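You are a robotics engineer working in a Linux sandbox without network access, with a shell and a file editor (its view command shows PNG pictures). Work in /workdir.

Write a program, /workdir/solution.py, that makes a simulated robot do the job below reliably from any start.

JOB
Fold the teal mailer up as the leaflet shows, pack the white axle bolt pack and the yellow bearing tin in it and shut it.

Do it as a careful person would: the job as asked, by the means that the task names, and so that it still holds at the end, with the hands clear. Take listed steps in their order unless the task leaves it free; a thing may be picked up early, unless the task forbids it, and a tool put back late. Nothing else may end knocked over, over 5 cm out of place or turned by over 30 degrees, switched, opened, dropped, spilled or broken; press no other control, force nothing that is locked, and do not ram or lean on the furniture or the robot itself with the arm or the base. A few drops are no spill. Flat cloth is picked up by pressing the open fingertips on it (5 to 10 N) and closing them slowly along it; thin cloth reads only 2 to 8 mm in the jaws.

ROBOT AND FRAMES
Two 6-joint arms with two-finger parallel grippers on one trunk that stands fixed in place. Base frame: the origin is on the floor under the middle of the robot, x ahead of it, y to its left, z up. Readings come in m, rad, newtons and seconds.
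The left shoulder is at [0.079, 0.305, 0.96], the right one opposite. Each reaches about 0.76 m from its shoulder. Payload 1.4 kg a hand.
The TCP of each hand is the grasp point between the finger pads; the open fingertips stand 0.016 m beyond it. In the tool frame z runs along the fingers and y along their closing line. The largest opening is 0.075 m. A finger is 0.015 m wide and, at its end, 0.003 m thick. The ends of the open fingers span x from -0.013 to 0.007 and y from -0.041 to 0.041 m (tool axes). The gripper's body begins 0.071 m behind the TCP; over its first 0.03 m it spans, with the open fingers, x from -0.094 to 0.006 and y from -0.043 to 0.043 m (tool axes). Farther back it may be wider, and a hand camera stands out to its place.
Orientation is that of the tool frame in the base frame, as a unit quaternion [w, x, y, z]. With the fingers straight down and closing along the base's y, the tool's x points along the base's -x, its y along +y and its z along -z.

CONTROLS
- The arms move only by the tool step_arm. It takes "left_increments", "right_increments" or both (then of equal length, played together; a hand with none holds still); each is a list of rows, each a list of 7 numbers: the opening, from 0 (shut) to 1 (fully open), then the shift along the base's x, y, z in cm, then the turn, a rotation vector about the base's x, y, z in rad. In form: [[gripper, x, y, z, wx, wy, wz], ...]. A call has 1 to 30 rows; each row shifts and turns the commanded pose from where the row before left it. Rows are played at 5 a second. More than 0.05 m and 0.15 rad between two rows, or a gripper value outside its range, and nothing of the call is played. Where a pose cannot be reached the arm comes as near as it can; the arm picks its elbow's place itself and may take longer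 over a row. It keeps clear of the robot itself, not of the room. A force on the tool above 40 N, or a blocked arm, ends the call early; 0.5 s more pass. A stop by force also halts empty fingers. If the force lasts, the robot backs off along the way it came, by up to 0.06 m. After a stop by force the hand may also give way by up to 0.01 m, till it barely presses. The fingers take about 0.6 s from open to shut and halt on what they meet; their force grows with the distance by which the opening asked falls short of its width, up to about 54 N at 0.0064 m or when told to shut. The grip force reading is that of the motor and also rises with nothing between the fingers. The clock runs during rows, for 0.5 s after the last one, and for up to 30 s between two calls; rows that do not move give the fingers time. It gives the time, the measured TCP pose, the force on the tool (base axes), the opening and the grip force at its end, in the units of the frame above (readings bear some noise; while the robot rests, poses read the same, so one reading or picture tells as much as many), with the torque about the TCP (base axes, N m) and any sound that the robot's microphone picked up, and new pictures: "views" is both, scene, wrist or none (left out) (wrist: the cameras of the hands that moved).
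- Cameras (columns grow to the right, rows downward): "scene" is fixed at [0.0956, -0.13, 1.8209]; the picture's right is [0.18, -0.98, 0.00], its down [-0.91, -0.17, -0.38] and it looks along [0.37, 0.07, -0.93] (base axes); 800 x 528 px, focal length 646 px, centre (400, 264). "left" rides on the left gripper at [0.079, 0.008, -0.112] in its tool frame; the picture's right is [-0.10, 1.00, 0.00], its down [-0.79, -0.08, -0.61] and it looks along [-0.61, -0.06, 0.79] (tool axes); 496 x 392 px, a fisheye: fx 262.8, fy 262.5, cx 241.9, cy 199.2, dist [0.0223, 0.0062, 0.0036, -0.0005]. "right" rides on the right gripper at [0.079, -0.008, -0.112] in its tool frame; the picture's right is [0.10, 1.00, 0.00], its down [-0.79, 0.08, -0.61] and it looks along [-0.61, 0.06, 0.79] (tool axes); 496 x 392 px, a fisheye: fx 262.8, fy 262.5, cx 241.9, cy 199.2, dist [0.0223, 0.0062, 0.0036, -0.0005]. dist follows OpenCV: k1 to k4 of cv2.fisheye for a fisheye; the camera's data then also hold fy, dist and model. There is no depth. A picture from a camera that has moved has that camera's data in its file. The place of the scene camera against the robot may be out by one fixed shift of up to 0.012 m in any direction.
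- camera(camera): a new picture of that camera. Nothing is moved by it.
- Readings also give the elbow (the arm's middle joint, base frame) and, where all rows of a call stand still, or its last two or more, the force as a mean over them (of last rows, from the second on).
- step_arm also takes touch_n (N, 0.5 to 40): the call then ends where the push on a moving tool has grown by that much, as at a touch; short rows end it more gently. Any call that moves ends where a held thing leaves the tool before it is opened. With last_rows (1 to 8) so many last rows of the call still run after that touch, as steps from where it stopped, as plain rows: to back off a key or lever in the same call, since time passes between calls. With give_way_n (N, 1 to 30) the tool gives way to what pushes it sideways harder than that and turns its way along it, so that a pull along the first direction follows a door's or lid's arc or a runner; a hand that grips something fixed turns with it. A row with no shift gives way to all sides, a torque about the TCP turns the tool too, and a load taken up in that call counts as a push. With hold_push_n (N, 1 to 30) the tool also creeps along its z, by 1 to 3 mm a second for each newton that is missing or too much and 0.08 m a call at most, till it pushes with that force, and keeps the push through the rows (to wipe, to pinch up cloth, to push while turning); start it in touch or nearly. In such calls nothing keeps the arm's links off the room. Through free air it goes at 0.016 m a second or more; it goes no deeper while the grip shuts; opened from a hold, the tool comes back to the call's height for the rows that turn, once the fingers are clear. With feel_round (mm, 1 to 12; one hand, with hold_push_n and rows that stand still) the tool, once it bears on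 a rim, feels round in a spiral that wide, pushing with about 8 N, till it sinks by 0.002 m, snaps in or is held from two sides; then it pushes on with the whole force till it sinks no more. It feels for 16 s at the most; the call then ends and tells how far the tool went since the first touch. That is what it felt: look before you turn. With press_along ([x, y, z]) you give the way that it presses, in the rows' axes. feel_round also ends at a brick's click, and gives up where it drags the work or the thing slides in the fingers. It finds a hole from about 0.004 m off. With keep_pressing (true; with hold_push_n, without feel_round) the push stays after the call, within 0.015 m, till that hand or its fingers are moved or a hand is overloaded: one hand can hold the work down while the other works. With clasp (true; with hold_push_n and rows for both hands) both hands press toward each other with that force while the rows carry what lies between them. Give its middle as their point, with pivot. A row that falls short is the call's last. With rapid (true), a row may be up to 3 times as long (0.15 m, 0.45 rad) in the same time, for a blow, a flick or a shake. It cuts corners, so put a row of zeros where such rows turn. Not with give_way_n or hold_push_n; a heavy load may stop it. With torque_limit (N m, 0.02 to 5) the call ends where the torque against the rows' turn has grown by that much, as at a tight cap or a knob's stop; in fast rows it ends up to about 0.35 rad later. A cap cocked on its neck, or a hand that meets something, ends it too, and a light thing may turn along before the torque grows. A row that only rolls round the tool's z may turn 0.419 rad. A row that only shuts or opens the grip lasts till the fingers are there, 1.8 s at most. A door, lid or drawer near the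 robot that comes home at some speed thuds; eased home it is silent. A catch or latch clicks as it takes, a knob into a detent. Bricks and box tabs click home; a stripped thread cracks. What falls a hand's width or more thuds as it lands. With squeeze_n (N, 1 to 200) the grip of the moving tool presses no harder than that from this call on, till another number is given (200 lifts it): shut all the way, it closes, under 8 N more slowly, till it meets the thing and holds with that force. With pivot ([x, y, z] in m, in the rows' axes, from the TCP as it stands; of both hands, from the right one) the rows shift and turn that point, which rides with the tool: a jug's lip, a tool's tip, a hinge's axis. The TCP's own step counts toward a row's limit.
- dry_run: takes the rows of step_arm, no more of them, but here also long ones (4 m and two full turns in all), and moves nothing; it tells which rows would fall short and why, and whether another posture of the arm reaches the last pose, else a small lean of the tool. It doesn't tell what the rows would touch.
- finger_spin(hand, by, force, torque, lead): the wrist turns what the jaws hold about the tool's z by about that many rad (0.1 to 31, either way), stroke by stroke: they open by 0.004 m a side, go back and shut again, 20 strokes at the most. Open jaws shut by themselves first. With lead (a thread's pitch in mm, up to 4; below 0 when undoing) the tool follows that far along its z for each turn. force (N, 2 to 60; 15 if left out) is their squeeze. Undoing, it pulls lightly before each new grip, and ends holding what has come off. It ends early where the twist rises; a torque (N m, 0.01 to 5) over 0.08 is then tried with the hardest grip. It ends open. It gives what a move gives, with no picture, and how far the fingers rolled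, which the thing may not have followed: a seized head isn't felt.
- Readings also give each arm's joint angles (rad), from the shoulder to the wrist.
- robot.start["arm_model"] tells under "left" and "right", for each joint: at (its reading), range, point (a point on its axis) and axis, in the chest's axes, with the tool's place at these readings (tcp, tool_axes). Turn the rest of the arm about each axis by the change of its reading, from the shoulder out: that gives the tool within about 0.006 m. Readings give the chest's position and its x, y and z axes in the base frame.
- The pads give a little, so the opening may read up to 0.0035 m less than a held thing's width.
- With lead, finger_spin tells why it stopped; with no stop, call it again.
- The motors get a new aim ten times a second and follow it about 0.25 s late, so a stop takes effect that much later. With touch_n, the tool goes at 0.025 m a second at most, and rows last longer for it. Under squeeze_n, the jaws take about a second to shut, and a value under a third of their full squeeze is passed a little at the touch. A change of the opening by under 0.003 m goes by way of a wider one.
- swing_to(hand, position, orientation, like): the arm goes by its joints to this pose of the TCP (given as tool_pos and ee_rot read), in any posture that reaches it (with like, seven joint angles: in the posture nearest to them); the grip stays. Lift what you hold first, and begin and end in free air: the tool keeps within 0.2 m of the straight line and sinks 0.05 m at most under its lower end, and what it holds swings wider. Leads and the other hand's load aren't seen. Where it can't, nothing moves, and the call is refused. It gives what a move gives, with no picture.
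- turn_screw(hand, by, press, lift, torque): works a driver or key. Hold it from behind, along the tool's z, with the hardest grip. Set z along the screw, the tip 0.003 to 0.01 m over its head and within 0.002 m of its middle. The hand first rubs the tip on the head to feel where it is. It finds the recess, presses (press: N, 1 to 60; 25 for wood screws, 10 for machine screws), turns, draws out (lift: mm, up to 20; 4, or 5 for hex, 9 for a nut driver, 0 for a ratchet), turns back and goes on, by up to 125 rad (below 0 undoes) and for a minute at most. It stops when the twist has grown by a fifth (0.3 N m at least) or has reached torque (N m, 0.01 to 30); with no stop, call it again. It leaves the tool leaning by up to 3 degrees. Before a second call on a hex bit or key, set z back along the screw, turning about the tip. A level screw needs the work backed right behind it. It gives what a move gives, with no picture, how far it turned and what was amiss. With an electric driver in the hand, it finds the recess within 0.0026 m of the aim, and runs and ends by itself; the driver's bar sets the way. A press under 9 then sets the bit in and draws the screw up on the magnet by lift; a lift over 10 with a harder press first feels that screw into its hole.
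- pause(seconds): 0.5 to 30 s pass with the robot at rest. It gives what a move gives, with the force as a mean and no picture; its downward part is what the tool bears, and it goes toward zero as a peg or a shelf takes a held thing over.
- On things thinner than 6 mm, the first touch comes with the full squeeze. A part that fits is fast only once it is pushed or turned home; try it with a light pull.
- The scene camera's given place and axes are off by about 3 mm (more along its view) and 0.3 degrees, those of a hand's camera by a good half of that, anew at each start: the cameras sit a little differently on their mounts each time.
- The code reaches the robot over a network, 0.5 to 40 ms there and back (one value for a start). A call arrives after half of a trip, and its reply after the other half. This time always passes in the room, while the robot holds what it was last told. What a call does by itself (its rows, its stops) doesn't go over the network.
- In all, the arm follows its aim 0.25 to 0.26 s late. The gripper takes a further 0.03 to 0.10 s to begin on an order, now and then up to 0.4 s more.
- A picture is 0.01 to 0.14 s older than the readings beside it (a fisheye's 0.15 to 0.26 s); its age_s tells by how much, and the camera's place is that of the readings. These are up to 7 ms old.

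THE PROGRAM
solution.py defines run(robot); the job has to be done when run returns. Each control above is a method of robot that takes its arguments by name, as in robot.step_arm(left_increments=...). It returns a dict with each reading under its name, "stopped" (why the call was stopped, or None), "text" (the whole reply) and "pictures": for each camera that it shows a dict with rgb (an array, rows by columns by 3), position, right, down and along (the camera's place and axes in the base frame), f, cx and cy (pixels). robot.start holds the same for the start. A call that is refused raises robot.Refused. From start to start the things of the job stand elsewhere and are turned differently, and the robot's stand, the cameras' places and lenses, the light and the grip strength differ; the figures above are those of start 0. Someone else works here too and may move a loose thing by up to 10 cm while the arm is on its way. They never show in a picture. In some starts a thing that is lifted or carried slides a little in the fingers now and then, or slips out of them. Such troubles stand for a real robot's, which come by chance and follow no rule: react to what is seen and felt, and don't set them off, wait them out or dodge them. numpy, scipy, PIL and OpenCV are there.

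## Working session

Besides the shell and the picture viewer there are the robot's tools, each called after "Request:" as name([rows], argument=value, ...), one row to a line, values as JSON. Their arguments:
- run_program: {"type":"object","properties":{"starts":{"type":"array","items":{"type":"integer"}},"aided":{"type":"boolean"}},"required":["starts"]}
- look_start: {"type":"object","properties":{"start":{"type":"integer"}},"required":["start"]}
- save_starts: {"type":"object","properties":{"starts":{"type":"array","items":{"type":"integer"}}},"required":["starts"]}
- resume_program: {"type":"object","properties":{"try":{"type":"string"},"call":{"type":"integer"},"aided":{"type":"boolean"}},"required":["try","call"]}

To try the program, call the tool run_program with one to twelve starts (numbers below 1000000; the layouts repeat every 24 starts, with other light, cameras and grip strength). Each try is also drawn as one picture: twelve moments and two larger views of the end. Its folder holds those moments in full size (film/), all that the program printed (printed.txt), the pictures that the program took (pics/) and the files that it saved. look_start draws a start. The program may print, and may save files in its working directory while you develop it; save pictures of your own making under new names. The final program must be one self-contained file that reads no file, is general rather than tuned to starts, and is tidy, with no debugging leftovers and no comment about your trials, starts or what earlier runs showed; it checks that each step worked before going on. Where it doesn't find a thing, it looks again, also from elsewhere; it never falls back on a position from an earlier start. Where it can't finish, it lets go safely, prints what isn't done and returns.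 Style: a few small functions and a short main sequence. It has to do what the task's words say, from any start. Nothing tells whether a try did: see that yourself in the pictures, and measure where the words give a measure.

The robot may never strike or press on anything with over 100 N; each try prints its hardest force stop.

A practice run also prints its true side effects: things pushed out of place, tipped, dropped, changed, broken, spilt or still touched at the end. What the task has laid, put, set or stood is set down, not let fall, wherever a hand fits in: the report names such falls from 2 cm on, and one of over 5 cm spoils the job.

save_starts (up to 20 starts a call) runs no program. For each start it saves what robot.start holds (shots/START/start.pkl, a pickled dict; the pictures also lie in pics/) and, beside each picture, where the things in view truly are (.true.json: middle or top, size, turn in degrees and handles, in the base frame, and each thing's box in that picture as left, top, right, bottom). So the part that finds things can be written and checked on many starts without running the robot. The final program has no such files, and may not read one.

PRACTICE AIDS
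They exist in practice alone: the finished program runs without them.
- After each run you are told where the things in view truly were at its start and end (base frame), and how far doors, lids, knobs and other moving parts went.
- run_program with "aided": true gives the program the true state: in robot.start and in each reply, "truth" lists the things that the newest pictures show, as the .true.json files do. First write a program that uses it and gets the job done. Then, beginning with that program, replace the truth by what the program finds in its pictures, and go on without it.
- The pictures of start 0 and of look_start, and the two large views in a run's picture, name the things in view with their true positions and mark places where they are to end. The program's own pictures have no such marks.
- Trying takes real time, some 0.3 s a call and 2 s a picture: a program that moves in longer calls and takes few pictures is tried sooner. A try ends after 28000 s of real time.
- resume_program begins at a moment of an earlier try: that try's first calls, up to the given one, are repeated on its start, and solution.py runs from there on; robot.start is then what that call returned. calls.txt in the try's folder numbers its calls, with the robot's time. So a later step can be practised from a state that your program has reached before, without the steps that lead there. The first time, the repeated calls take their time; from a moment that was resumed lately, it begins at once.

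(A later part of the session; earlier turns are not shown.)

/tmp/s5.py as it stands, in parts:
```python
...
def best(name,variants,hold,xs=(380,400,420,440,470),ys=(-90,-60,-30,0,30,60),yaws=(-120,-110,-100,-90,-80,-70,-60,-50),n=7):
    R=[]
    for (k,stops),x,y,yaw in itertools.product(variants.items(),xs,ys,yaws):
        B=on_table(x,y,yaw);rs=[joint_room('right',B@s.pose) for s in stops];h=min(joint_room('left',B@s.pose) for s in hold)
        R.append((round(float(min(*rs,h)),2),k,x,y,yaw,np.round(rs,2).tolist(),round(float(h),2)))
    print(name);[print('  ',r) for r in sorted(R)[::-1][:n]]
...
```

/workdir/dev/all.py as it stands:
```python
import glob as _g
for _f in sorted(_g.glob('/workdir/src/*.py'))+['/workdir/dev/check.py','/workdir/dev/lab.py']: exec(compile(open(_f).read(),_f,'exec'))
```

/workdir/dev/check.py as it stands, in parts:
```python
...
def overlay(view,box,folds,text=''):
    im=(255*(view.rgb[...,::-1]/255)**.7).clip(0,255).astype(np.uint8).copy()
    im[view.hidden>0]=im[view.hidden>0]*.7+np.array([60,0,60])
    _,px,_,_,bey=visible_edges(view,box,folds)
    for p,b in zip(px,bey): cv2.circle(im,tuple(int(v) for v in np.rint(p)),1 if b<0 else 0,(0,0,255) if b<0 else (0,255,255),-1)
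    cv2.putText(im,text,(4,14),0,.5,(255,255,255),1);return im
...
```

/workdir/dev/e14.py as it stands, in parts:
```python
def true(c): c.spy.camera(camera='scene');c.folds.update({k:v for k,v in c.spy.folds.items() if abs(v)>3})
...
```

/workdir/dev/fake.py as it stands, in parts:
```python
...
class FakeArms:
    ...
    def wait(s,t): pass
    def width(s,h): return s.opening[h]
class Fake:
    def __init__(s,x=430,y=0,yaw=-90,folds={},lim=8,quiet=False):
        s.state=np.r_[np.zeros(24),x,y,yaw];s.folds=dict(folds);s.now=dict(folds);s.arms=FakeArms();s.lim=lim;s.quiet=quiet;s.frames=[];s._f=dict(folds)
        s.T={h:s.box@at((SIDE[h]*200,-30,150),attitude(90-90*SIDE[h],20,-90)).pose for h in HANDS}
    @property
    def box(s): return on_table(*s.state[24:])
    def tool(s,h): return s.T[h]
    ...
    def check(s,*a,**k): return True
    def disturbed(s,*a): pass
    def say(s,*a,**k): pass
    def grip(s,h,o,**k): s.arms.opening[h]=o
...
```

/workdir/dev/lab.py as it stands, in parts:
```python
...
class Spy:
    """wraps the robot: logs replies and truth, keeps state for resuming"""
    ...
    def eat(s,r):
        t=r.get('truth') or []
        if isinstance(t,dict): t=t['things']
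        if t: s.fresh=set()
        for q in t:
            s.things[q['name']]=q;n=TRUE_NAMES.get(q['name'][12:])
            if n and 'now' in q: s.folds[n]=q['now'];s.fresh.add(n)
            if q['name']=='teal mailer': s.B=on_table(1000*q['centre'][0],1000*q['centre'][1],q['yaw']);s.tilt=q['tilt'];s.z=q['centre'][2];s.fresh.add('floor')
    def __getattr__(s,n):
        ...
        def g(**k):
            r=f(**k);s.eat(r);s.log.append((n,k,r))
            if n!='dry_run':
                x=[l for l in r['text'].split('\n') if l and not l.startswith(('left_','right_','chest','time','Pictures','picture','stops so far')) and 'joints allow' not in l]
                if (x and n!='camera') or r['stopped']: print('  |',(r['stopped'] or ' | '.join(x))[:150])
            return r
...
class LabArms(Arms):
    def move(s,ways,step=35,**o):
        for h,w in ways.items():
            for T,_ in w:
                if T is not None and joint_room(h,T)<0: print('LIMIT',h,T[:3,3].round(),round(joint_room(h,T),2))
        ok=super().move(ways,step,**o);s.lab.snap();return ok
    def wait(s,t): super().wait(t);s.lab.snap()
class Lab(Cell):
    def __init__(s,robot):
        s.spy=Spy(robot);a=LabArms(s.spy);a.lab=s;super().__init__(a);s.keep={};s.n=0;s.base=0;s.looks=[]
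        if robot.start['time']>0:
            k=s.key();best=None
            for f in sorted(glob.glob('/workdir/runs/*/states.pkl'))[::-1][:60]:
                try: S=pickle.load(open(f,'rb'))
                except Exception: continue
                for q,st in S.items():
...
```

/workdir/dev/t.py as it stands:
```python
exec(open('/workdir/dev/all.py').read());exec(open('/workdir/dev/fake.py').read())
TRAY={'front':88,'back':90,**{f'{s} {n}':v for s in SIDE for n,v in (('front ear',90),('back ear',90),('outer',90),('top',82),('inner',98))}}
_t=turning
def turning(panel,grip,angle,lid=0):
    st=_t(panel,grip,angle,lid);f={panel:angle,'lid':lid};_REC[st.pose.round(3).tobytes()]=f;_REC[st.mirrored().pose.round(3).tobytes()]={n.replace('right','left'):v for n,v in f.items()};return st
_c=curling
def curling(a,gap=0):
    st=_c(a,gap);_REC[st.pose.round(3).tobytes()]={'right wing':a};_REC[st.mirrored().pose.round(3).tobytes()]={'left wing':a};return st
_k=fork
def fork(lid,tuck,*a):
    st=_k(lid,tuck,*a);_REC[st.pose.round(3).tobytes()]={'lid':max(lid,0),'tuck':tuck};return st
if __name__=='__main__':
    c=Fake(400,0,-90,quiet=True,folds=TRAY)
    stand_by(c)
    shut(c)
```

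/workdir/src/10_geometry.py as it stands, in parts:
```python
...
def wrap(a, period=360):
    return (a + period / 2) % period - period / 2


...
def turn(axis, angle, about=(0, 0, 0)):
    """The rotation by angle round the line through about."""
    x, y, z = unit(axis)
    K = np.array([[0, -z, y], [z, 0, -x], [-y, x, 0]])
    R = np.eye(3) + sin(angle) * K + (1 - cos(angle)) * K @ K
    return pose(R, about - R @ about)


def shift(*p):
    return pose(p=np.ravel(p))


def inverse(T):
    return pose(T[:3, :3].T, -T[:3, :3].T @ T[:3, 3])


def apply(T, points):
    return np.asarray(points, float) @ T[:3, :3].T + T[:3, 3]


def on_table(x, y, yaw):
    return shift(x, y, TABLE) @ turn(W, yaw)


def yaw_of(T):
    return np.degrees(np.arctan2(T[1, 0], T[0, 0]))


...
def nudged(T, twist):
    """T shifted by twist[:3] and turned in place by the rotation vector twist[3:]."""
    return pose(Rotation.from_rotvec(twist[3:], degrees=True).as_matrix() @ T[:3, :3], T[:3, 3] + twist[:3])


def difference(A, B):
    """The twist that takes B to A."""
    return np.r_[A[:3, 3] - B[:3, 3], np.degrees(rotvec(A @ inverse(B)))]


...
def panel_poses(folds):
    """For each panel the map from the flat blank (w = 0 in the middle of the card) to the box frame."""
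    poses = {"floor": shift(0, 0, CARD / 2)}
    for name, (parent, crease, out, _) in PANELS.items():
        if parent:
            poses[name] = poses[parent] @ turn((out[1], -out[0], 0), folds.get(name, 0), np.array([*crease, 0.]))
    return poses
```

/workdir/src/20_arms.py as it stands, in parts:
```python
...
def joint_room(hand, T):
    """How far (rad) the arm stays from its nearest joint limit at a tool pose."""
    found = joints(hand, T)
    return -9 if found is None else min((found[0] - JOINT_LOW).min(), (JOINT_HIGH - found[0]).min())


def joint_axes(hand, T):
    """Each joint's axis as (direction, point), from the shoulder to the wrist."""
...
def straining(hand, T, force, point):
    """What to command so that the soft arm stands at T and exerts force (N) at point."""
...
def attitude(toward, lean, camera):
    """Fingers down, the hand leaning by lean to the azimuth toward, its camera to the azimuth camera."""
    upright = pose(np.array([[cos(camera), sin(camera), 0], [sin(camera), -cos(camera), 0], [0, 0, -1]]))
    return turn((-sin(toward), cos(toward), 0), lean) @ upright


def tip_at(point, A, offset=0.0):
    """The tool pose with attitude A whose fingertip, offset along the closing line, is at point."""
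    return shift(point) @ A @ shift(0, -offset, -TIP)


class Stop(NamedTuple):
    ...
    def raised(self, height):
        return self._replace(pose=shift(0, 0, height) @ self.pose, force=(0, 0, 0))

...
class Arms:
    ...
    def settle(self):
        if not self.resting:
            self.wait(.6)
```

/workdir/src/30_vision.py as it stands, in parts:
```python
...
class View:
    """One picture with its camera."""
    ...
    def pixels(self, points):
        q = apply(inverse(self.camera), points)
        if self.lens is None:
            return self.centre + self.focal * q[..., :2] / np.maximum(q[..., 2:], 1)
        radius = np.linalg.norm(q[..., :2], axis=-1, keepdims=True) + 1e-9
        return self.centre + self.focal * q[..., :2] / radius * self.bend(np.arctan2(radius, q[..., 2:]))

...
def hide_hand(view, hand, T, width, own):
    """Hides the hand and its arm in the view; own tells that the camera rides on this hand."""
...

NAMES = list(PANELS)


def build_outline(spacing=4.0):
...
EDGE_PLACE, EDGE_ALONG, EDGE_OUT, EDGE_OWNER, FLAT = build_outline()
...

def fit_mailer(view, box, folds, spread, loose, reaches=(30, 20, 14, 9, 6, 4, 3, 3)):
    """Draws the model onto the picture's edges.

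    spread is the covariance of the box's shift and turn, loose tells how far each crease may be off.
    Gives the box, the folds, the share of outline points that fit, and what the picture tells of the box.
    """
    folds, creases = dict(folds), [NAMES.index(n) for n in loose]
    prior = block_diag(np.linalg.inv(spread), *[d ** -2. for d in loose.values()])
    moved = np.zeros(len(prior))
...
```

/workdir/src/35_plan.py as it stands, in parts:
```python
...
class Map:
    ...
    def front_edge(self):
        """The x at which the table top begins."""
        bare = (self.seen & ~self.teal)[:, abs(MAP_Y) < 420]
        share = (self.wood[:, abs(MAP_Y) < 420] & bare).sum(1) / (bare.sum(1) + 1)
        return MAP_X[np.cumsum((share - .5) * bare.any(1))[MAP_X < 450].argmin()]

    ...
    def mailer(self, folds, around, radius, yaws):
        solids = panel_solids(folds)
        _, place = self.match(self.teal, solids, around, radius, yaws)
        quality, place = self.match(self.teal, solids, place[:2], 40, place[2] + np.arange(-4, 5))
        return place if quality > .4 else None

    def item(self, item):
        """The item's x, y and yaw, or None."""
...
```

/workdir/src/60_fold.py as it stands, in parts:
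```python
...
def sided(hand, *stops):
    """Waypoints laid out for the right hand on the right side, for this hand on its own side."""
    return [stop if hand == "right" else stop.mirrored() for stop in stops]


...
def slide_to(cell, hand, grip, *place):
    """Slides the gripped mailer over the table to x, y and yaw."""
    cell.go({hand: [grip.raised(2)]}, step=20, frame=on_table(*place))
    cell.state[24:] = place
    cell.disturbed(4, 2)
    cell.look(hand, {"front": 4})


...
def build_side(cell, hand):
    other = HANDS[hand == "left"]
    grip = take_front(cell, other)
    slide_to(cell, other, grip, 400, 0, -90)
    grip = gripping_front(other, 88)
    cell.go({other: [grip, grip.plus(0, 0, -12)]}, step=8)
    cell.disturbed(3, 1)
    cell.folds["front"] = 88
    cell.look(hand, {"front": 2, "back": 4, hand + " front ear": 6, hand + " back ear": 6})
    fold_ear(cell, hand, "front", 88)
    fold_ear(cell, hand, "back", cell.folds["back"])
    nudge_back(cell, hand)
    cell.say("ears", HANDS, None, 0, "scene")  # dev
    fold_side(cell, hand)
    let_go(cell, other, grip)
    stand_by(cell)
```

```bash
cd /workdir && cp -r src /tmp/src_ctx6 && python3 - <<'E'
s=open('src/30_vision.py').read()
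s+='''

def cover(view, box, folds):
    """By how many the teal pixels under the model outnumber the others."""
    shape = np.zeros_like(view.hidden)
    for k, T in enumerate(panel_poses(folds).values()):
        cv2.fillPoly(shape, [np.int32(view.pixels(apply(box @ T, EDGE_PLACE[EDGE_OWNER == k])).round())], 1)
    under = (shape > 0) & (view.hidden == 0)
    return 2 * np.count_nonzero(view.teal[under] > .09) - np.count_nonzero(under)


def scan_crease(view, box, folds, name):
    """The crease's angle that explains the picture best; the expected one where it shows no difference."""
    angles = folds.get(name, 0) + np.arange(-120, 121, 5)
    angles = angles[(angles > -25) & (angles < 125)]
    scores = [cover(view, box, {**folds, name: a}) - .4 * abs(a - folds.get(name, 0)) for a in angles]
    return angles[np.argmax(scores)]
'''
open('src/30_vision.py','w').write(s)
E
cat > src/40_cell.py <<'E'


# ---------------------------------------------------------------- what is known of hands and mailer

# One Kalman filter holds each arm's errors (joint zeros, foot, camera seat),
# the scene camera's shift, and the mailer's x, y and yaw.
ARM_SPREAD = [.6, .6, .8, 3.5, 2.5, 4.5, 12, 12, 8, 2, 2, 2]
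PART = {"left": slice(0, 12), "right": slice(12, 24), "scene": slice(24, 27), "mailer": slice(27, 30)}
PICTURE_NOISE = np.diag([1, 1, 1, .3, .3, .3]) ** 2
TOP = shift(0, 0, TABLE)


class Trouble(Exception):
    """A step has failed for good."""


class Cell:
    """The robot and the mailer: moves in true poses and learns from every picture."""

    def __init__(self, arms):
        self.arms, self.folds, self.edge, self.load = arms, {}, None, None
        self.state = np.zeros(30)
        self.spread = np.diag(np.array(2 * ARM_SPREAD + [8, 8, 8, 1, 1, 1], float) ** 2)
        for hand in HANDS:
            T = tip_at((400, -200 * SIDE[hand], 850), attitude(0, 0, 180))
            self.learn(self.effect(hand, T, T[:3, 3])[:3], np.zeros(3), np.eye(3) / 5 ** 2)

    @property
    def place(self):
        return self.state[PART["mailer"]]

    @property
    def box(self):
        return on_table(*self.place)

    @property
    def bench(self):
        """The x at which the mailer is worked on."""
        return max(398, self.edge + 100)

    def effect(self, hand, T, about):
        """How the arm's errors shift and turn the hand's camera round a point."""
        H = np.zeros((6, len(self.state)))
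        turns = [np.r_[np.radians(np.cross(axis, about - point)), axis] for axis, point in joint_axes(hand, T)]
        H[:, PART[hand]] = np.c_[np.transpose(turns), np.eye(6, 3), np.r_[T[:3, :3], np.zeros((3, 3))]]
        return H

    def learn(self, H, miss, known):
        gain = self.spread @ H.T @ np.linalg.solve(known @ H @ self.spread @ H.T + np.eye(len(H)), known)
        self.state = self.state + gain @ miss
        self.spread = self.spread - gain @ H @ self.spread

    def truly(self, hand, T):
        """Where the tool is when it reads T."""
        errors = self.state[PART[hand]]
        for (axis, point), angle in list(zip(joint_axes(hand, T), errors))[::-1]:
            T = turn(axis, angle, point) @ T
        return shift(errors[6:9]) @ T

    def reading_for(self, hand, wanted):
        T = wanted
        for _ in range(3):
            T = nudged(T, difference(wanted, self.truly(hand, T)))
        return T

    def tool(self, hand):
        return self.truly(hand, self.arms.tool(hand))

    def command(self, hand, stop):
        T = self.reading_for(hand, stop.pose)
        return straining(hand, T, stop.force, apply(T, stop.point)), stop.opening

    def go(self, ways, step=35, frame=None, **options):
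        """Moves the hands along lists of waypoints, which are given in the box frame unless another is named."""
        frame = self.box if frame is None else frame
        return self.arms.move({h: [self.command(h, stop.moved(frame)) for stop in way] for h, way in ways.items()},
                              step, **options)

    def grip(self, hand, opening, **options):
        self.arms.move({hand: [(self.arms.aim[hand], opening)]}, **options)

    def view(self, camera):
        self.arms.settle()
        view = View(self.arms.robot.camera(camera=camera)["pictures"][camera])
        seat = shift(self.state[PART[camera]][-3:])
        if camera in HANDS:
            seat = self.tool(camera) @ seat @ inverse(self.arms.tool(camera))
        view.camera = seat @ view.camera
        for hand in HANDS:
            hide_hand(view, hand, self.tool(hand), self.arms.width(hand), hand == camera)
        return view

    def moved(self, distance, angle, place=None):
        """Notes that the mailer may have moved by about so much, from its last place or from the given one."""
        part = PART["mailer"]
        self.state[part] = self.place if place is None else place
        self.spread[part, part] += np.diag([distance, distance, angle]) ** 2

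    def look(self, camera, loose={}, doubted=()):
        """Fits the mailer in a new picture, with these creases loose or in doubt; tells whether it fits."""
        view, box, folds = self.view(camera), self.box, dict(self.folds)
        for name in doubted:
            folds[name] = scan_crease(view, box, folds, name)
        if camera in HANDS:
            H, noise = -self.effect(camera, self.arms.tool(camera), box[:3, 3]), PICTURE_NOISE
        else:
            H, noise = -np.eye(6, 3) @ np.eye(30)[PART["scene"]], 4 * PICTURE_NOISE
        H[:, PART["mailer"]] = np.eye(6)[:, (0, 1, 5)]
        expected = H @ self.spread @ H.T + 6 * PICTURE_NOISE
        loose = {**dict.fromkeys(doubted, 5), **loose}
        seen, folds, share, known = fit_mailer(view, box, folds, expected, loose, REACHES[2 * (camera == "scene"):])
        self.note(camera, view, seen, folds, share)  # dev
        if share > .5:
            whole = difference(seen, box)
            miss = whole + np.linalg.solve(known + 1e-6 * np.eye(6), np.linalg.solve(expected, whole))
            self.learn(H, miss, np.linalg.solve(known @ noise + np.eye(6), known))
            self.folds = folds
        return share > .5

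    def track(self, camera, loose={}, doubted=()):
        """Like look, but searches for the mailer where it has gone from its place."""
        if self.look(camera, loose, doubted):
            return
        for other in ("scene", *HANDS):
            found = Map(self.view(other)).mailer(self.folds, self.place[:2], 150, self.place[2] + np.arange(-48, 49, 6))
            if found is not None:
                self.moved(8, 3, found)
                if self.look(camera, loose, doubted) or self.look(other, loose, doubted):
                    return
        raise Trouble("the mailer does not look as it should")

    def angle(self, camera, name, loose={}):
        """Measures a crease, whatever its angle may be."""
        self.track(camera, loose, [name])
        return self.folds[name]

    def note(self, *what):  # dev
        pass  # dev
E
cat > src/55_arrange.py <<'E'


# ---------------------------------------------------------------- finding and carrying

ASIDE = {"left": 370, "right": -540}


def rest(cell, places=ASIDE, x=250):
    """Takes the hands, open and fingers down, high above the table's front edge at these y."""
    cell.go({hand: [at((x, y, 215), attitude(0, 0, 180), JAW)] for hand, y in places.items()}, frame=TOP)


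def search(cell, hands):
    """Maps of the table from one viewpoint after another."""
    yield Map(cell.view("scene"))
    for share, x in ((1, 250), (.4, 270), (.75, 330)):
        rest(cell, {hand: share * ASIDE[hand] for hand in hands}, x)
        for camera in ("scene", *hands):
            yield Map(cell.view(camera))


def survey(cell):
    """Finds the table's edge and the blank, and has both hands learn their errors by looking at it."""
    rest(cell)
    for table in search(cell, HANDS):
        cell.edge = cell.edge or table.front_edge()
        place = table.mailer({}, (450, -50), 330, np.arange(0, 360, 6))
        if place is not None:
            cell.moved(20, 3, place)
            return calibrate(cell, 150)
    raise Trouble("the teal mailer was not found")


def calibrate(cell, height):
    for toward, lean, camera in ((-30, 5, -50), (0, 25, -80), (-70, 20, -10)):
        x, y = np.clip(cell.place[:2], (390, -70), (460, 70))
        stop = at((140, -20, height), attitude(toward, lean, camera), JAW)
        cell.go({hand: sided(hand, stop) for hand in HANDS}, frame=on_table(x, y, -90))
        for hand in HANDS:
            cell.track(hand)
    cell.look("scene")


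def find(cell, item):
    for table in search(cell, [item.hand]):
        place = table.item(item)
        if place is not None:
            return place
    raise Trouble(f"the {item.name} was not found")


def grasping(x, y, camera, floor=0):
    """The waypoint at which the fingers are round an item, leaning to the camera's side to clear the open lid."""
    return at((x - 3 * cos(camera), y - 3 * sin(camera), floor + 8), attitude(camera, 28, camera), JAW)


def grasp_of(item, place):
    x, y, yaw = place
    return grasping(x, y, 180 + wrap(yaw - 180, 180) if item is PACK else 180)


def holds(cell, hand):
    return cell.arms.width(hand) > 15


def pick(cell, item):
    """Goes over the item, looks at it from there and grips it; gives the grasp."""
    hand, place = item.hand, find(cell, item)
    for _ in range(6):
        grasp = grasp_of(item, place)
        cell.go({hand: [grasp.raised(130), grasp.raised(80)]}, frame=TOP)
        seen = Map(cell.view(hand)).item(item)
        if seen is not None and np.linalg.norm(seen[:2] - place[:2]) < 25:
            grasp = grasp_of(item, seen)
            cell.go({hand: [grasp.raised(40), grasp]}, step=20, frame=TOP)
            cell.say(f"at {item.name[0]} {seen}", [hand])  # dev
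            cell.grip(hand, 0, squeeze_n=200)
            grasp = grasp._replace(opening=0)
            cell.go({hand: [grasp.raised(14)]}, step=10, frame=TOP)
            if holds(cell, hand):
                cell.load = hand, grasp
                return grasp
            cell.go({hand: [grasp._replace(opening=JAW).raised(h) for h in (14, 14, 130)]}, frame=TOP)
            seen = None
        place = find(cell, item) if seen is None else seen
    raise Trouble(f"the {item.name} could not be gripped")


def set_down(cell, hand, grasp, frame):
    """Lowers what the hand holds till it stands, lets go and rises."""
    cell.go({hand: [grasp._replace(opening=0).raised(h) for h in (8, -2, -2)]}, step=8, frame=frame)
    cell.say("down", [hand])  # dev
    free = grasp._replace(opening=min(JAW, cell.arms.width(hand) + 16))
    cell.go({hand: [free.raised(h) for h in (0, 0, 0, 0, 25, 50, 115)]}, frame=frame)
    cell.load = None


def parking(cell, item):
    """Where an item is out of the way of the blank and of the arms while they fold it."""
    return np.array((cell.bench, -505) if item is PACK else (cell.bench + 180, 390))


def park(cell, item):
    hand, spot = item.hand, parking(cell, item)
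    for _ in range(4):
        if np.linalg.norm(find(cell, item)[:2] - spot) < 30:
            return
        grasp = pick(cell, item)
        x, y = apply(grasp.pose, (0, 0, TIP))[:2]
        way = [grasping(spot[0], y, 180) if item is PACK else grasping(x, spot[1], 180), grasping(*spot, 180)]
        cell.go({hand: [stop._replace(opening=0).raised(14) for stop in way]}, step=25, frame=TOP)
        set_down(cell, hand, way[-1], TOP)
        rest(cell, {hand: ASIDE[hand] * .6})
    raise Trouble(f"the {item.name} could not be set aside")


def pack(cell, item):
    """Sets the item on the mailer's floor, on its hand's side."""
    hand = item.hand
    goal = np.array([36 * SIDE[hand], 5])
    inside = grasping(*goal, -90, CARD)._replace(opening=0)
    for _ in range(4):
        grasp = pick(cell, item)
        cell.go({hand: [grasp.raised(14).moved(TOP)._replace(opening=0)]}, frame=np.eye(4))
        cell.track("scene")
        beside = inside.moved(shift(SIDE[hand] * 150, -20, 0))
        cell.go({hand: [beside.raised(11)]}, step=25)
        if holds(cell, hand):
            cell.load = hand, beside.moved(inverse(TOP) @ cell.box @ shift(0, 0, -CARD))
            cell.go({hand: [beside.raised(78), inside.raised(78), inside.raised(8)]}, step=25)
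            set_down(cell, hand, inside, cell.box)
            place = Map(cell.view(hand)).item(item)
            cell.say(f"packed {place}", [hand])  # dev
            cell.go({hand: [beside.raised(130)._replace(opening=JAW)]})
        else:
            place = None
        place = find(cell, item) if place is None else place
        if (abs(apply(inverse(cell.box), (*place[:2], TABLE))[:2]) < (80, 50)).all():
            return
    raise Trouble(f"the {item.name} is not in the mailer")


# ---------------------------------------------------------------- laying the blank straight

MIDDLE = np.array([0, 86, 0])
PADS = [(0, 264, CARD)] + [(s * u, v, CARD) for s in (-1, 1) for u, v in ((193, 0), (123, -86), (123, 86), (108, 192), (55, -90))]


def stroke(cell, goal, angle):
    """The blank's poses while it turns by up to angle toward the goal, and the best two places to press it at."""
    left = wrap(goal[2] - cell.place[2])
    start = apply(cell.box, MIDDLE)
    end = apply(on_table(*goal), MIDDLE) if abs(left) < angle else np.array([max(390, cell.edge + 145), 0, TABLE])
    poses = [shift(start + t * (end - start)) @ turn(W, cell.place[2] + t * np.clip(left, -angle, angle)) @ shift(-MIDDLE)
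             for t in np.linspace(0, 1, 5)]
    x, y = np.moveaxis([apply(T, PADS)[:, :2] for T in poses], 2, 0)
    room = np.minimum(x - max(cell.edge + 20, 260), 660 - x).min(0)
    apart = (y[:, :, None] - y[:, None]).min(0) - 170
    margin = np.minimum(np.minimum(room[:, None], room), apart / 2) + apart / 20
    pair = np.unravel_index(margin.argmax(), margin.shape)
    return margin.max(), poses, dict(zip(HANDS, pair))


def drag(cell, poses, pads):
    """Presses a fingertip of each hand on the blank and slides it through the poses."""
    ways = {}
    for hand, pad in pads.items():
        path = np.array([apply(T, PADS[pad]) for T in poses])
        pull = 3.5 * (path[-1] - path[0]) / max(np.linalg.norm(path[-1] - path[0]), 15)
        A = attitude(0, 0, 180)
        ways[hand] = [at(path[0], A, force=(0, 0, -9))] + [at(p, A, force=pull + (0, 0, -9)) for p in path[1:]]
    world = np.eye(4)
    cell.go({hand: [way[0].raised(90), way[0].raised(12)] for hand, way in ways.items()}, frame=world)
    cell.go({hand: [way[0].raised(0), way[0]] for hand, way in ways.items()}, step=8, frame=world)
    cell.say("pressed")  # dev
    cell.go({hand: way[1:] + way[-1:] for hand, way in ways.items()}, step=14, frame=world)
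    cell.say("dragged")  # dev
    cell.go({hand: [way[-1]._replace(force=(0, 0, -4)), way[-1].raised(10), way[-1].raised(120)]
             for hand, way in ways.items()}, frame=world)
    cell.moved(10, 4, (*poses[-1][:2, 3], yaw_of(poses[-1])))


def lay_straight(cell):
    """Slides and turns the blank until its front wall faces the robot."""
    goal = np.array([max(cell.bench + 8, cell.edge + 130), 0, -90])
    for _ in range(10):
        cell.track("scene")
        if np.linalg.norm(cell.place[:2] - goal[:2]) < 16 and abs(wrap(cell.place[2] - goal[2])) < 5:
            return calibrate(cell, 90)
        plans = [stroke(cell, goal, angle) for angle in (62, 45, 30)]
        drag(cell, *next((plan for plan in plans if plan[0] > 10), plans[-1])[1:])
    raise Trouble("the blank could not be laid straight")
E
python3 - <<'E'
import re
s=open('/workdir/src/30_vision.py').read()
s=s.replace('def fit_mailer(view, box, folds, spread, loose, reaches=(30, 20, 14, 9, 6, 4, 3, 3)):','def fit_mailer(view, box, folds, spread, loose, reaches):').replace('NAMES = list(PANELS)\n','NAMES = list(PANELS)\nREACHES = (30, 20, 14, 9, 6, 4, 3, 3)\n')
open('/workdir/src/30_vision.py','w').write(s)
s=open('/workdir/src/60_fold.py').read()
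s=s.replace('''    cell.state[24:] = place
    cell.disturbed(4, 2)
    cell.look(hand, {"front": 4})''','''    cell.moved(4, 2, place)
    cell.track(hand, {"front": 4})''').replace('cell.disturbed(3, 1)','cell.moved(3, 1)')
open('/workdir/src/60_fold.py','w').write(s)
s=open('/workdir/dev/lab.py').read()
i=s.index('class Lab(Cell)')
s=s[:i].replace("print('  |',(r['stopped'] or ' | '.join(x))[:150])","log('  |',len(s.log),(r['stopped'] or ' | '.join(x))[:130])").replace("print('LIMIT'","log('LIMIT'").replace("s.log.append((n,k,r))","s.log.append(n);s.last=r")+'''def log(*a): print(*a,file=open('log.txt','a'))
class Lab(Cell):
    cams=True
    def __init__(s,robot):
        s.spy=Spy(robot);a=LabArms(s.spy);a.lab=s;super().__init__(a);s.keep={};s.n=0;s.base=0
        if robot.start['time']>0:
            k=s.key();best=None
            for f in sorted(glob.glob('/workdir/runs/*/states.pkl'))[::-1][:80]:
                try: S=pickle.load(open(f,'rb'))
                except Exception: continue
                for q,st in S.items():
                    d=.1*abs(q[0]-k[0])+500*(abs(np.subtract(q[1],k[1])).max()+abs(np.subtract(q[2],k[2])).max())
                    if len(st)==10 and(best is None or d<best[0]): best=(d,f,st)
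                if best and best[0]<.15: break
            if best[0]>2.5: raise SystemError(f'NO STATE {k} {best[:2]}')
            a.aim,a.opening,s.keep,s.spy.folds,s.spy.B,s.state,s.spread,s.folds,s.edge,s.load=best[2];s.base=s.keep['calls'];log('resumed',s.base)
    def key(s): r=s.arms.reply;return (round(r['time'],1),tuple(np.round(r['right_tool_pos'],3)),tuple(np.round(r['left_tool_pos'],3)))
    def snap(s):
        s.keep['calls']=s.base+len(s.spy.log)
        s.spy.states[s.key()]=copy.deepcopy((s.arms.aim,s.arms.opening,s.keep,s.spy.folds,s.spy.B,s.state,s.spread,s.folds,s.edge,s.load))
    def save(s): pickle.dump(s.spy.states,open('states.pkl','wb'))
    def note(s,cam,view,seen,folds,share):
        s.n=s.base+len(s.spy.log);cv2.imwrite(f'fit{s.n:03d}.jpg',overlay(view,seen,folds,f'{s.n} {share:.2f}'));s._last=(seen,folds,share)
    def err(s):
        sp=s.spy
        if sp.B is None or 'floor' not in sp.fresh: return ''
        D=inverse(s.box)@sp.B;return f" box({D[0,3]:.0f},{D[1,3]:.0f},{yaw_of(D):.0f}"+(f",t{sp.tilt},z{sp.z*1000-741:.0f})" if sp.tilt else ')')
    def look(s,cam,loose={},doubted=()):
        b0=s.box;pre=copy.deepcopy((s.state,s.spread,s.folds,{q:v for q,v in s.arms.reply.items() if q!='pictures'}))
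        q=super().look(cam,loose,doubted);D=inverse(b0)@s.box;sp=s.spy
        if loose or doubted or not q: pickle.dump((cam,loose,doubted,pre,sp.last,dict(sp.folds),sp.B),open(f'look{s.n:03d}.pkl','wb'))
        log(f'  look{s.n} {cam[0]} {s._last[2]:.2f}{"" if q else " FAIL"} moved({D[0,3]:.0f},{D[1,3]:.0f},{yaw_of(D):.0f}){s.err()}',' '.join(f"{short(n)}:{s._last[1].get(n,0):.0f}({sp.folds.get(n,0):.0f}{'' if n in sp.fresh else '?'})" for n in {**dict.fromkeys(doubted),**loose}));s.snap();return q
    def say(s,tag='',hands=HANDS,names=None,finger=0,cam=None):
        if cam and s.cams and 'truth' in s.spy.start: s.spy.camera(camera=cam)
        sp=s.spy;Bi=inverse(s.box);r=s.arms.reply;s.snap();t=f"#{s.base+len(sp.log)} t{r['time']:.0f} {tag}:"
        for h in hands: t+=f" {h[0]}{apply(Bi@s.tool(h),[0,finger*s.arms.width(h)/2,TIP]).round().astype(int).tolist()} w{s.arms.width(h):.0f} F{(-Bi[:3,:3]@r[h+'_force']).round().astype(int).tolist()}"
        if cam and s.cams: t+=s.err()+' '+' '.join(f"{short(n)}{'=' if n in sp.fresh else '~'}{sp.folds[n]:.0f}" for n in names or sp.folds if n in sp.folds and(names or abs(sp.folds[n])>1.5))
        log(t.replace(', ',','))
def short(n): return ''.join(w[0] for w in n.split()) if ' ' in n else n
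def lab(robot,steps,cams=True):
    import traceback
    c=Lab(robot);c.cams=cams
    try:
        for st in steps:
            f,*a=st if isinstance(st,tuple) else (st,)
            log(f'== {f.__name__}',*[getattr(x,'name',x) for x in a],'from call',c.base+len(c.spy.log),'place',c.place.round());f(c,*a);c.snap();c.save()
        print('done',c.base+len(c.spy.log))
    except Exception as e:
        log(traceback.format_exc()[-600:]);print('FAILED in',f.__name__,repr(e)[:100])
    c.save()
'''
open('/workdir/dev/lab.py','w').write(s)
s=open('/workdir/dev/fake.py').read()
s=s.replace("s.state=np.r_[np.zeros(24),x,y,yaw];","s.place=np.array([x,y,yaw],float);s.bench=x;s.edge=x-100;").replace("on_table(*s.state[24:])","on_table(*s.place)").replace("    def disturbed(s,*a): pass\n","    def moved(s,a,b,p=None):\n        if p is not None: s.place=np.array(p,float)\n    def track(s,*a,**k): pass\n    def angle(s,c,n,*a): return s.folds.get(n,0)\n").replace("def width(s,h): return s.opening[h]","def width(s,h): return max(2.2,s.opening[h])")
open('/workdir/dev/fake.py','w').write(s)
E
cat > /tmp/dr.py <<'E'
__name__='x';exec(open('/workdir/dev/t.py').read())
import json,io,contextlib
E=[278,228,220,222,218,218,214,278,218,266,276,218,274,328,270,324,226,226,324,224,268,226,222,280]
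for s in range(24):
    q=json.load(open(f'/workdir/shots/{s}/pics/000_scene.true.json'))['things']+json.load(open(f'/workdir/shots/{s}/pics/000_left.true.json'))['things']+json.load(open(f'/workdir/shots/{s}/pics/000_right.true.json'))['things']
    q=[t for t in q if t['name']=='teal mailer'][0]
    c=Fake(1000*q['centre'][0],1000*q['centre'][1],q['yaw'],quiet=True);c.edge=E[s];c.bench=max(398,E[s]+100);o=''
    _d=drag
    def dd(cell,poses,pads):
        global o
        P=np.vstack([apply(T,EDGE_PLACE) for T in poses])
        room=min(joint_room(h,at(apply(T,PADS[p]),attitude(0,0,180)).raised(z).pose) for T in poses for h,p in pads.items() for z in(0,120))
        o+=f" | {wrap(yaw_of(poses[-1])-yaw_of(poses[0])):.0f} {[PADS[p][:2] for p in pads.values()]} room{room:.2f} x{P[:,0].min():.0f}..{P[:,0].max():.0f}".replace(', ',',')
        cell.moved(0,0,(*poses[-1][:2,3],yaw_of(poses[-1])))
    drag=dd;calibrate=lambda *a:0
    lay_straight(c);drag=_d;print(s,E[s],o)
E
python3 /tmp/dr.py
```

```text
0 278  | -2 [(-193,0),(193,0)] room-9.00 x288..758
1 228  | 30 [(-193,0),(123,86)] room-9.00 x247..705
2 220  | 23 [(-193,0),(123,86)] room-0.01 x219..698
3 222  | 62 [(-55,-90),(0,264)] room-9.00 x141..731 | 40 [(-193,0),(108,192)] room-9.00 x141..698
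4 218 
5 218  | -15 [(-193,0),(193,0)] room0.26 x256..701
6 214  | 13 [(-193,0),(193,0)] room0.32 x263..704
7 278  | -50 [(-108,192),(193,0)] room-9.00 x251..717
8 218  | 62 [(-123,-86),(108,192)] room-9.00 x152..667 | 26 [(-193,0),(123,86)] room-0.01 x152..698
9 266  | 22 [(-193,0),(193,0)] room-9.00 x281..734
10 276  | -45 [(-108,192),(123,-86)] room-9.00 x185..721 | -23 [(-123,86),(193,0)] room-0.01 x185..698
11 218  | -31 [(-123,86),(193,0)] room-9.00 x250..707
12 274  | -50 [(-108,192),(193,0)] room-9.00 x240..711
13 328  | 5 [(-193,0),(193,0)] room0.29 x331..756
14 270  | 62 [(55,-90),(-108,192)] room-9.00 x169..658 | 62 [(-193,0),(0,264)] room-9.00 x154..631 | 16 [(-193,0),(123,86)] room-0.01 x186..698
15 324  | -62 [(108,192),(-55,-90)] room-9.00 x236..737 | -62 [(-108,192),(123,-86)] room-9.00 x208..687 | -23 [(-123,86),(193,0)] room-9.00 x233..746
16 226 
17 226  | -6 [(-193,0),(193,0)] room0.35 x286..732
18 324  | 48 [(-123,-86),(123,86)] room-9.00 x303..766
19 224  | -62 [(0,264),(55,-90)] room-9.00 x129..658 | -59 [(-108,192),(193,0)] room-9.00 x129..698
20 268  | 34 [(-193,0),(123,86)] room-9.00 x244..704
21 226  | 22 [(-193,0),(123,86)] room-0.01 x220..698
22 222  | -24 [(-123,86),(193,0)] room-0.01 x222..698
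23 280  | 36 [(-193,0),(123,86)] room-9.00 x287..748
```

```bash
cd /workdir && python3 - <<'E'
s=open('src/55_arrange.py').read()
s=s.replace('''        A = attitude(0, 0, 180)
        ways[hand] = [at(path[0], A, force=(0, 0, -9))] + [at(p, A, force=pull + (0, 0, -9)) for p in path[1:]]
''','''        ways[hand] = [at(p, reaching(hand, p), force=pull * (i > 0) + (0, 0, -9)) for i, p in enumerate(path)]
''')
s=s.replace('''def drag(cell''','''def reaching(hand, point):
    """Fingers down, the hand leaning toward its arm's foot the more the farther the point is."""
    home = np.array([60, -300 * SIDE[hand]]) - point[:2]
    return attitude(np.degrees(np.arctan2(home[1], home[0])), np.interp(np.linalg.norm(home), (330, 640), (0, 36)), 180)


def drag(cell''').replace("max(390, cell.edge + 145)","max(408, cell.edge + 145)").replace("way[-1].raised(120)","way[-1].raised(90)")
open('src/55_arrange.py','w').write(s)
E
sed -i 's/attitude(0,0,180)).raised(z)/reaching(h,apply(T,PADS[p]))).raised(z)/; s/z in(0,120)/z in(0,90)/' /tmp/dr.py; python3 /tmp/dr.py | sed 's/\[[^]]*\]//g'; python3 - <<'E'
exec(open('/workdir/dev/all.py').read())
for h in HANDS:
    print(h,[round(float(joint_room(h,TOP@at((x,k*ASIDE[h],215),attitude(0,0,180)).pose)),2) for k,x in((1,250),(.4,270),(.75,330),(.6,250))])
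    for x,y in((390,-70),(460,70),(390,70),(460,-70)):
        print(' ',[round(float(joint_room(h,on_table(x,y,-90)@sided(h,at((140,-20,hh),attitude(*a)))[0].pose)),2) for hh in(150,90) for a in((-30, 5, -50), (0, 25, -80), (-70, 20, -10))])
for it,P in((PACK,[(382,-481,13),(557,-159,22),(302,-374,-42),(311,-257,-109),(531,-309,-92),(531,-309,-88),(619,-283,136),(310,-311,17),(398,-505,0),(428,-505,0),(352,-374,-59),(449,-402,-73),(449,-402,85)]),(TIN,[(342,319,0),(350,33,0),(409,446,0),(616,332,0),(578,390,0),(608,390,0),(690,300,0)])):
    for p in P: print(p,[round(float(joint_room(it.hand,TOP@grasp_of(it,p).raised(z).pose)),2) for z in(0,80,130)],end='; ')
E
```

```text
0 278  | -2  room0.66 x288..758
1 228  | 30  room0.66 x247..705
2 220  | 23  room0.66 x219..698
3 222  | 62  room0.64 x159..731 | 40  room0.65 x159..698
4 218 
5 218  | -15  room0.64 x256..701
6 214  | 13  room0.64 x263..704
7 278  | -50  room0.66 x251..717
8 218  | 62  room0.63 x166..667 | 26  room0.66 x170..698
9 266  | 22  room0.63 x281..734
10 276  | -45  room0.64 x185..721 | -23  room0.66 x185..698
11 218  | -31  room0.66 x250..707
12 274  | -50  room0.66 x240..711
13 328  | 5  room0.70 x331..756
14 270  | 62  room0.63 x169..658 | 62  room0.64 x154..631 | 16  room0.64 x186..698
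15 324  | -62  room0.66 x236..737 | -62  room0.65 x208..687 | -23  room0.70 x233..746
16 226 
17 226  | -6  room0.66 x286..732
18 324  | 48  room0.66 x303..766
19 224  | -62  room0.64 x147..658 | -59  room0.65 x147..698
20 268  | 34  room0.66 x244..704
21 226  | 22  room0.66 x220..698
22 222  | -24  room0.66 x222..698
23 280  | 36  room0.66 x287..748
left [0.25, 0.25, 0.24, 0.25]
  [0.42, 0.67, 0.82, 0.63, 0.88, 1.05]
  [0.39, 0.39, 0.87, 0.6, 0.6, 0.99]
  [0.52, 0.53, 0.89, 0.74, 0.75, 0.74]
  [0.23, 0.49, 0.76, 0.45, 0.69, 0.97]
right [0.23, 0.26, 0.23, 0.25]
  [0.52, 0.53, 0.89, 0.74, 0.75, 0.74]
  [0.23, 0.49, 0.76, 0.45, 0.69, 0.97]
  [0.42, 0.67, 0.82, 0.63, 0.88, 1.05]
  [0.39, 0.39, 0.87, 0.6, 0.6, 0.99]
(382, -481, 13) [0.89, 0.99, 0.91]; (557, -159, 22) [1.17, 1.01, 0.84]; (302, -374, -42) [0.33, 0.47, 0.61]; (311, -257, -109) [0.5, 0.62, 0.74]; (531, -309, -92) [0.4, 0.33, 0.14]; (531, -309, -88) [0.45, 0.36, 0.18]; (619, -283, 136) [0.8, 0.55, 0.29]; (310, -311, 17) [0.3, 0.44, 0.59]; (398, -505, 0) [0.96, 1.06, 0.97]; (428, -505, 0) [1.08, 1.13, 0.95]; (352, -374, -59) [0.6, 0.72, 0.84]; (449, -402, -73) [1.0, 0.9, 0.72]; (449, -402, 85) [0.18, 0.18, 0.18]; (342, 319, 0) [0.41, 0.54, 0.67]; (350, 33, 0) [1.01, 1.07, 0.88]; (409, 446, 0) [0.86, 0.95, 1.03]; (616, 332, 0) [1.02, 0.87, 0.69]; (578, 390, 0) [1.14, 0.97, 0.8]; (608, 390, 0) [1.02, 0.86, 0.69]; (690, 300, 0) [-9.0, -9.0, -9.0]; 
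```

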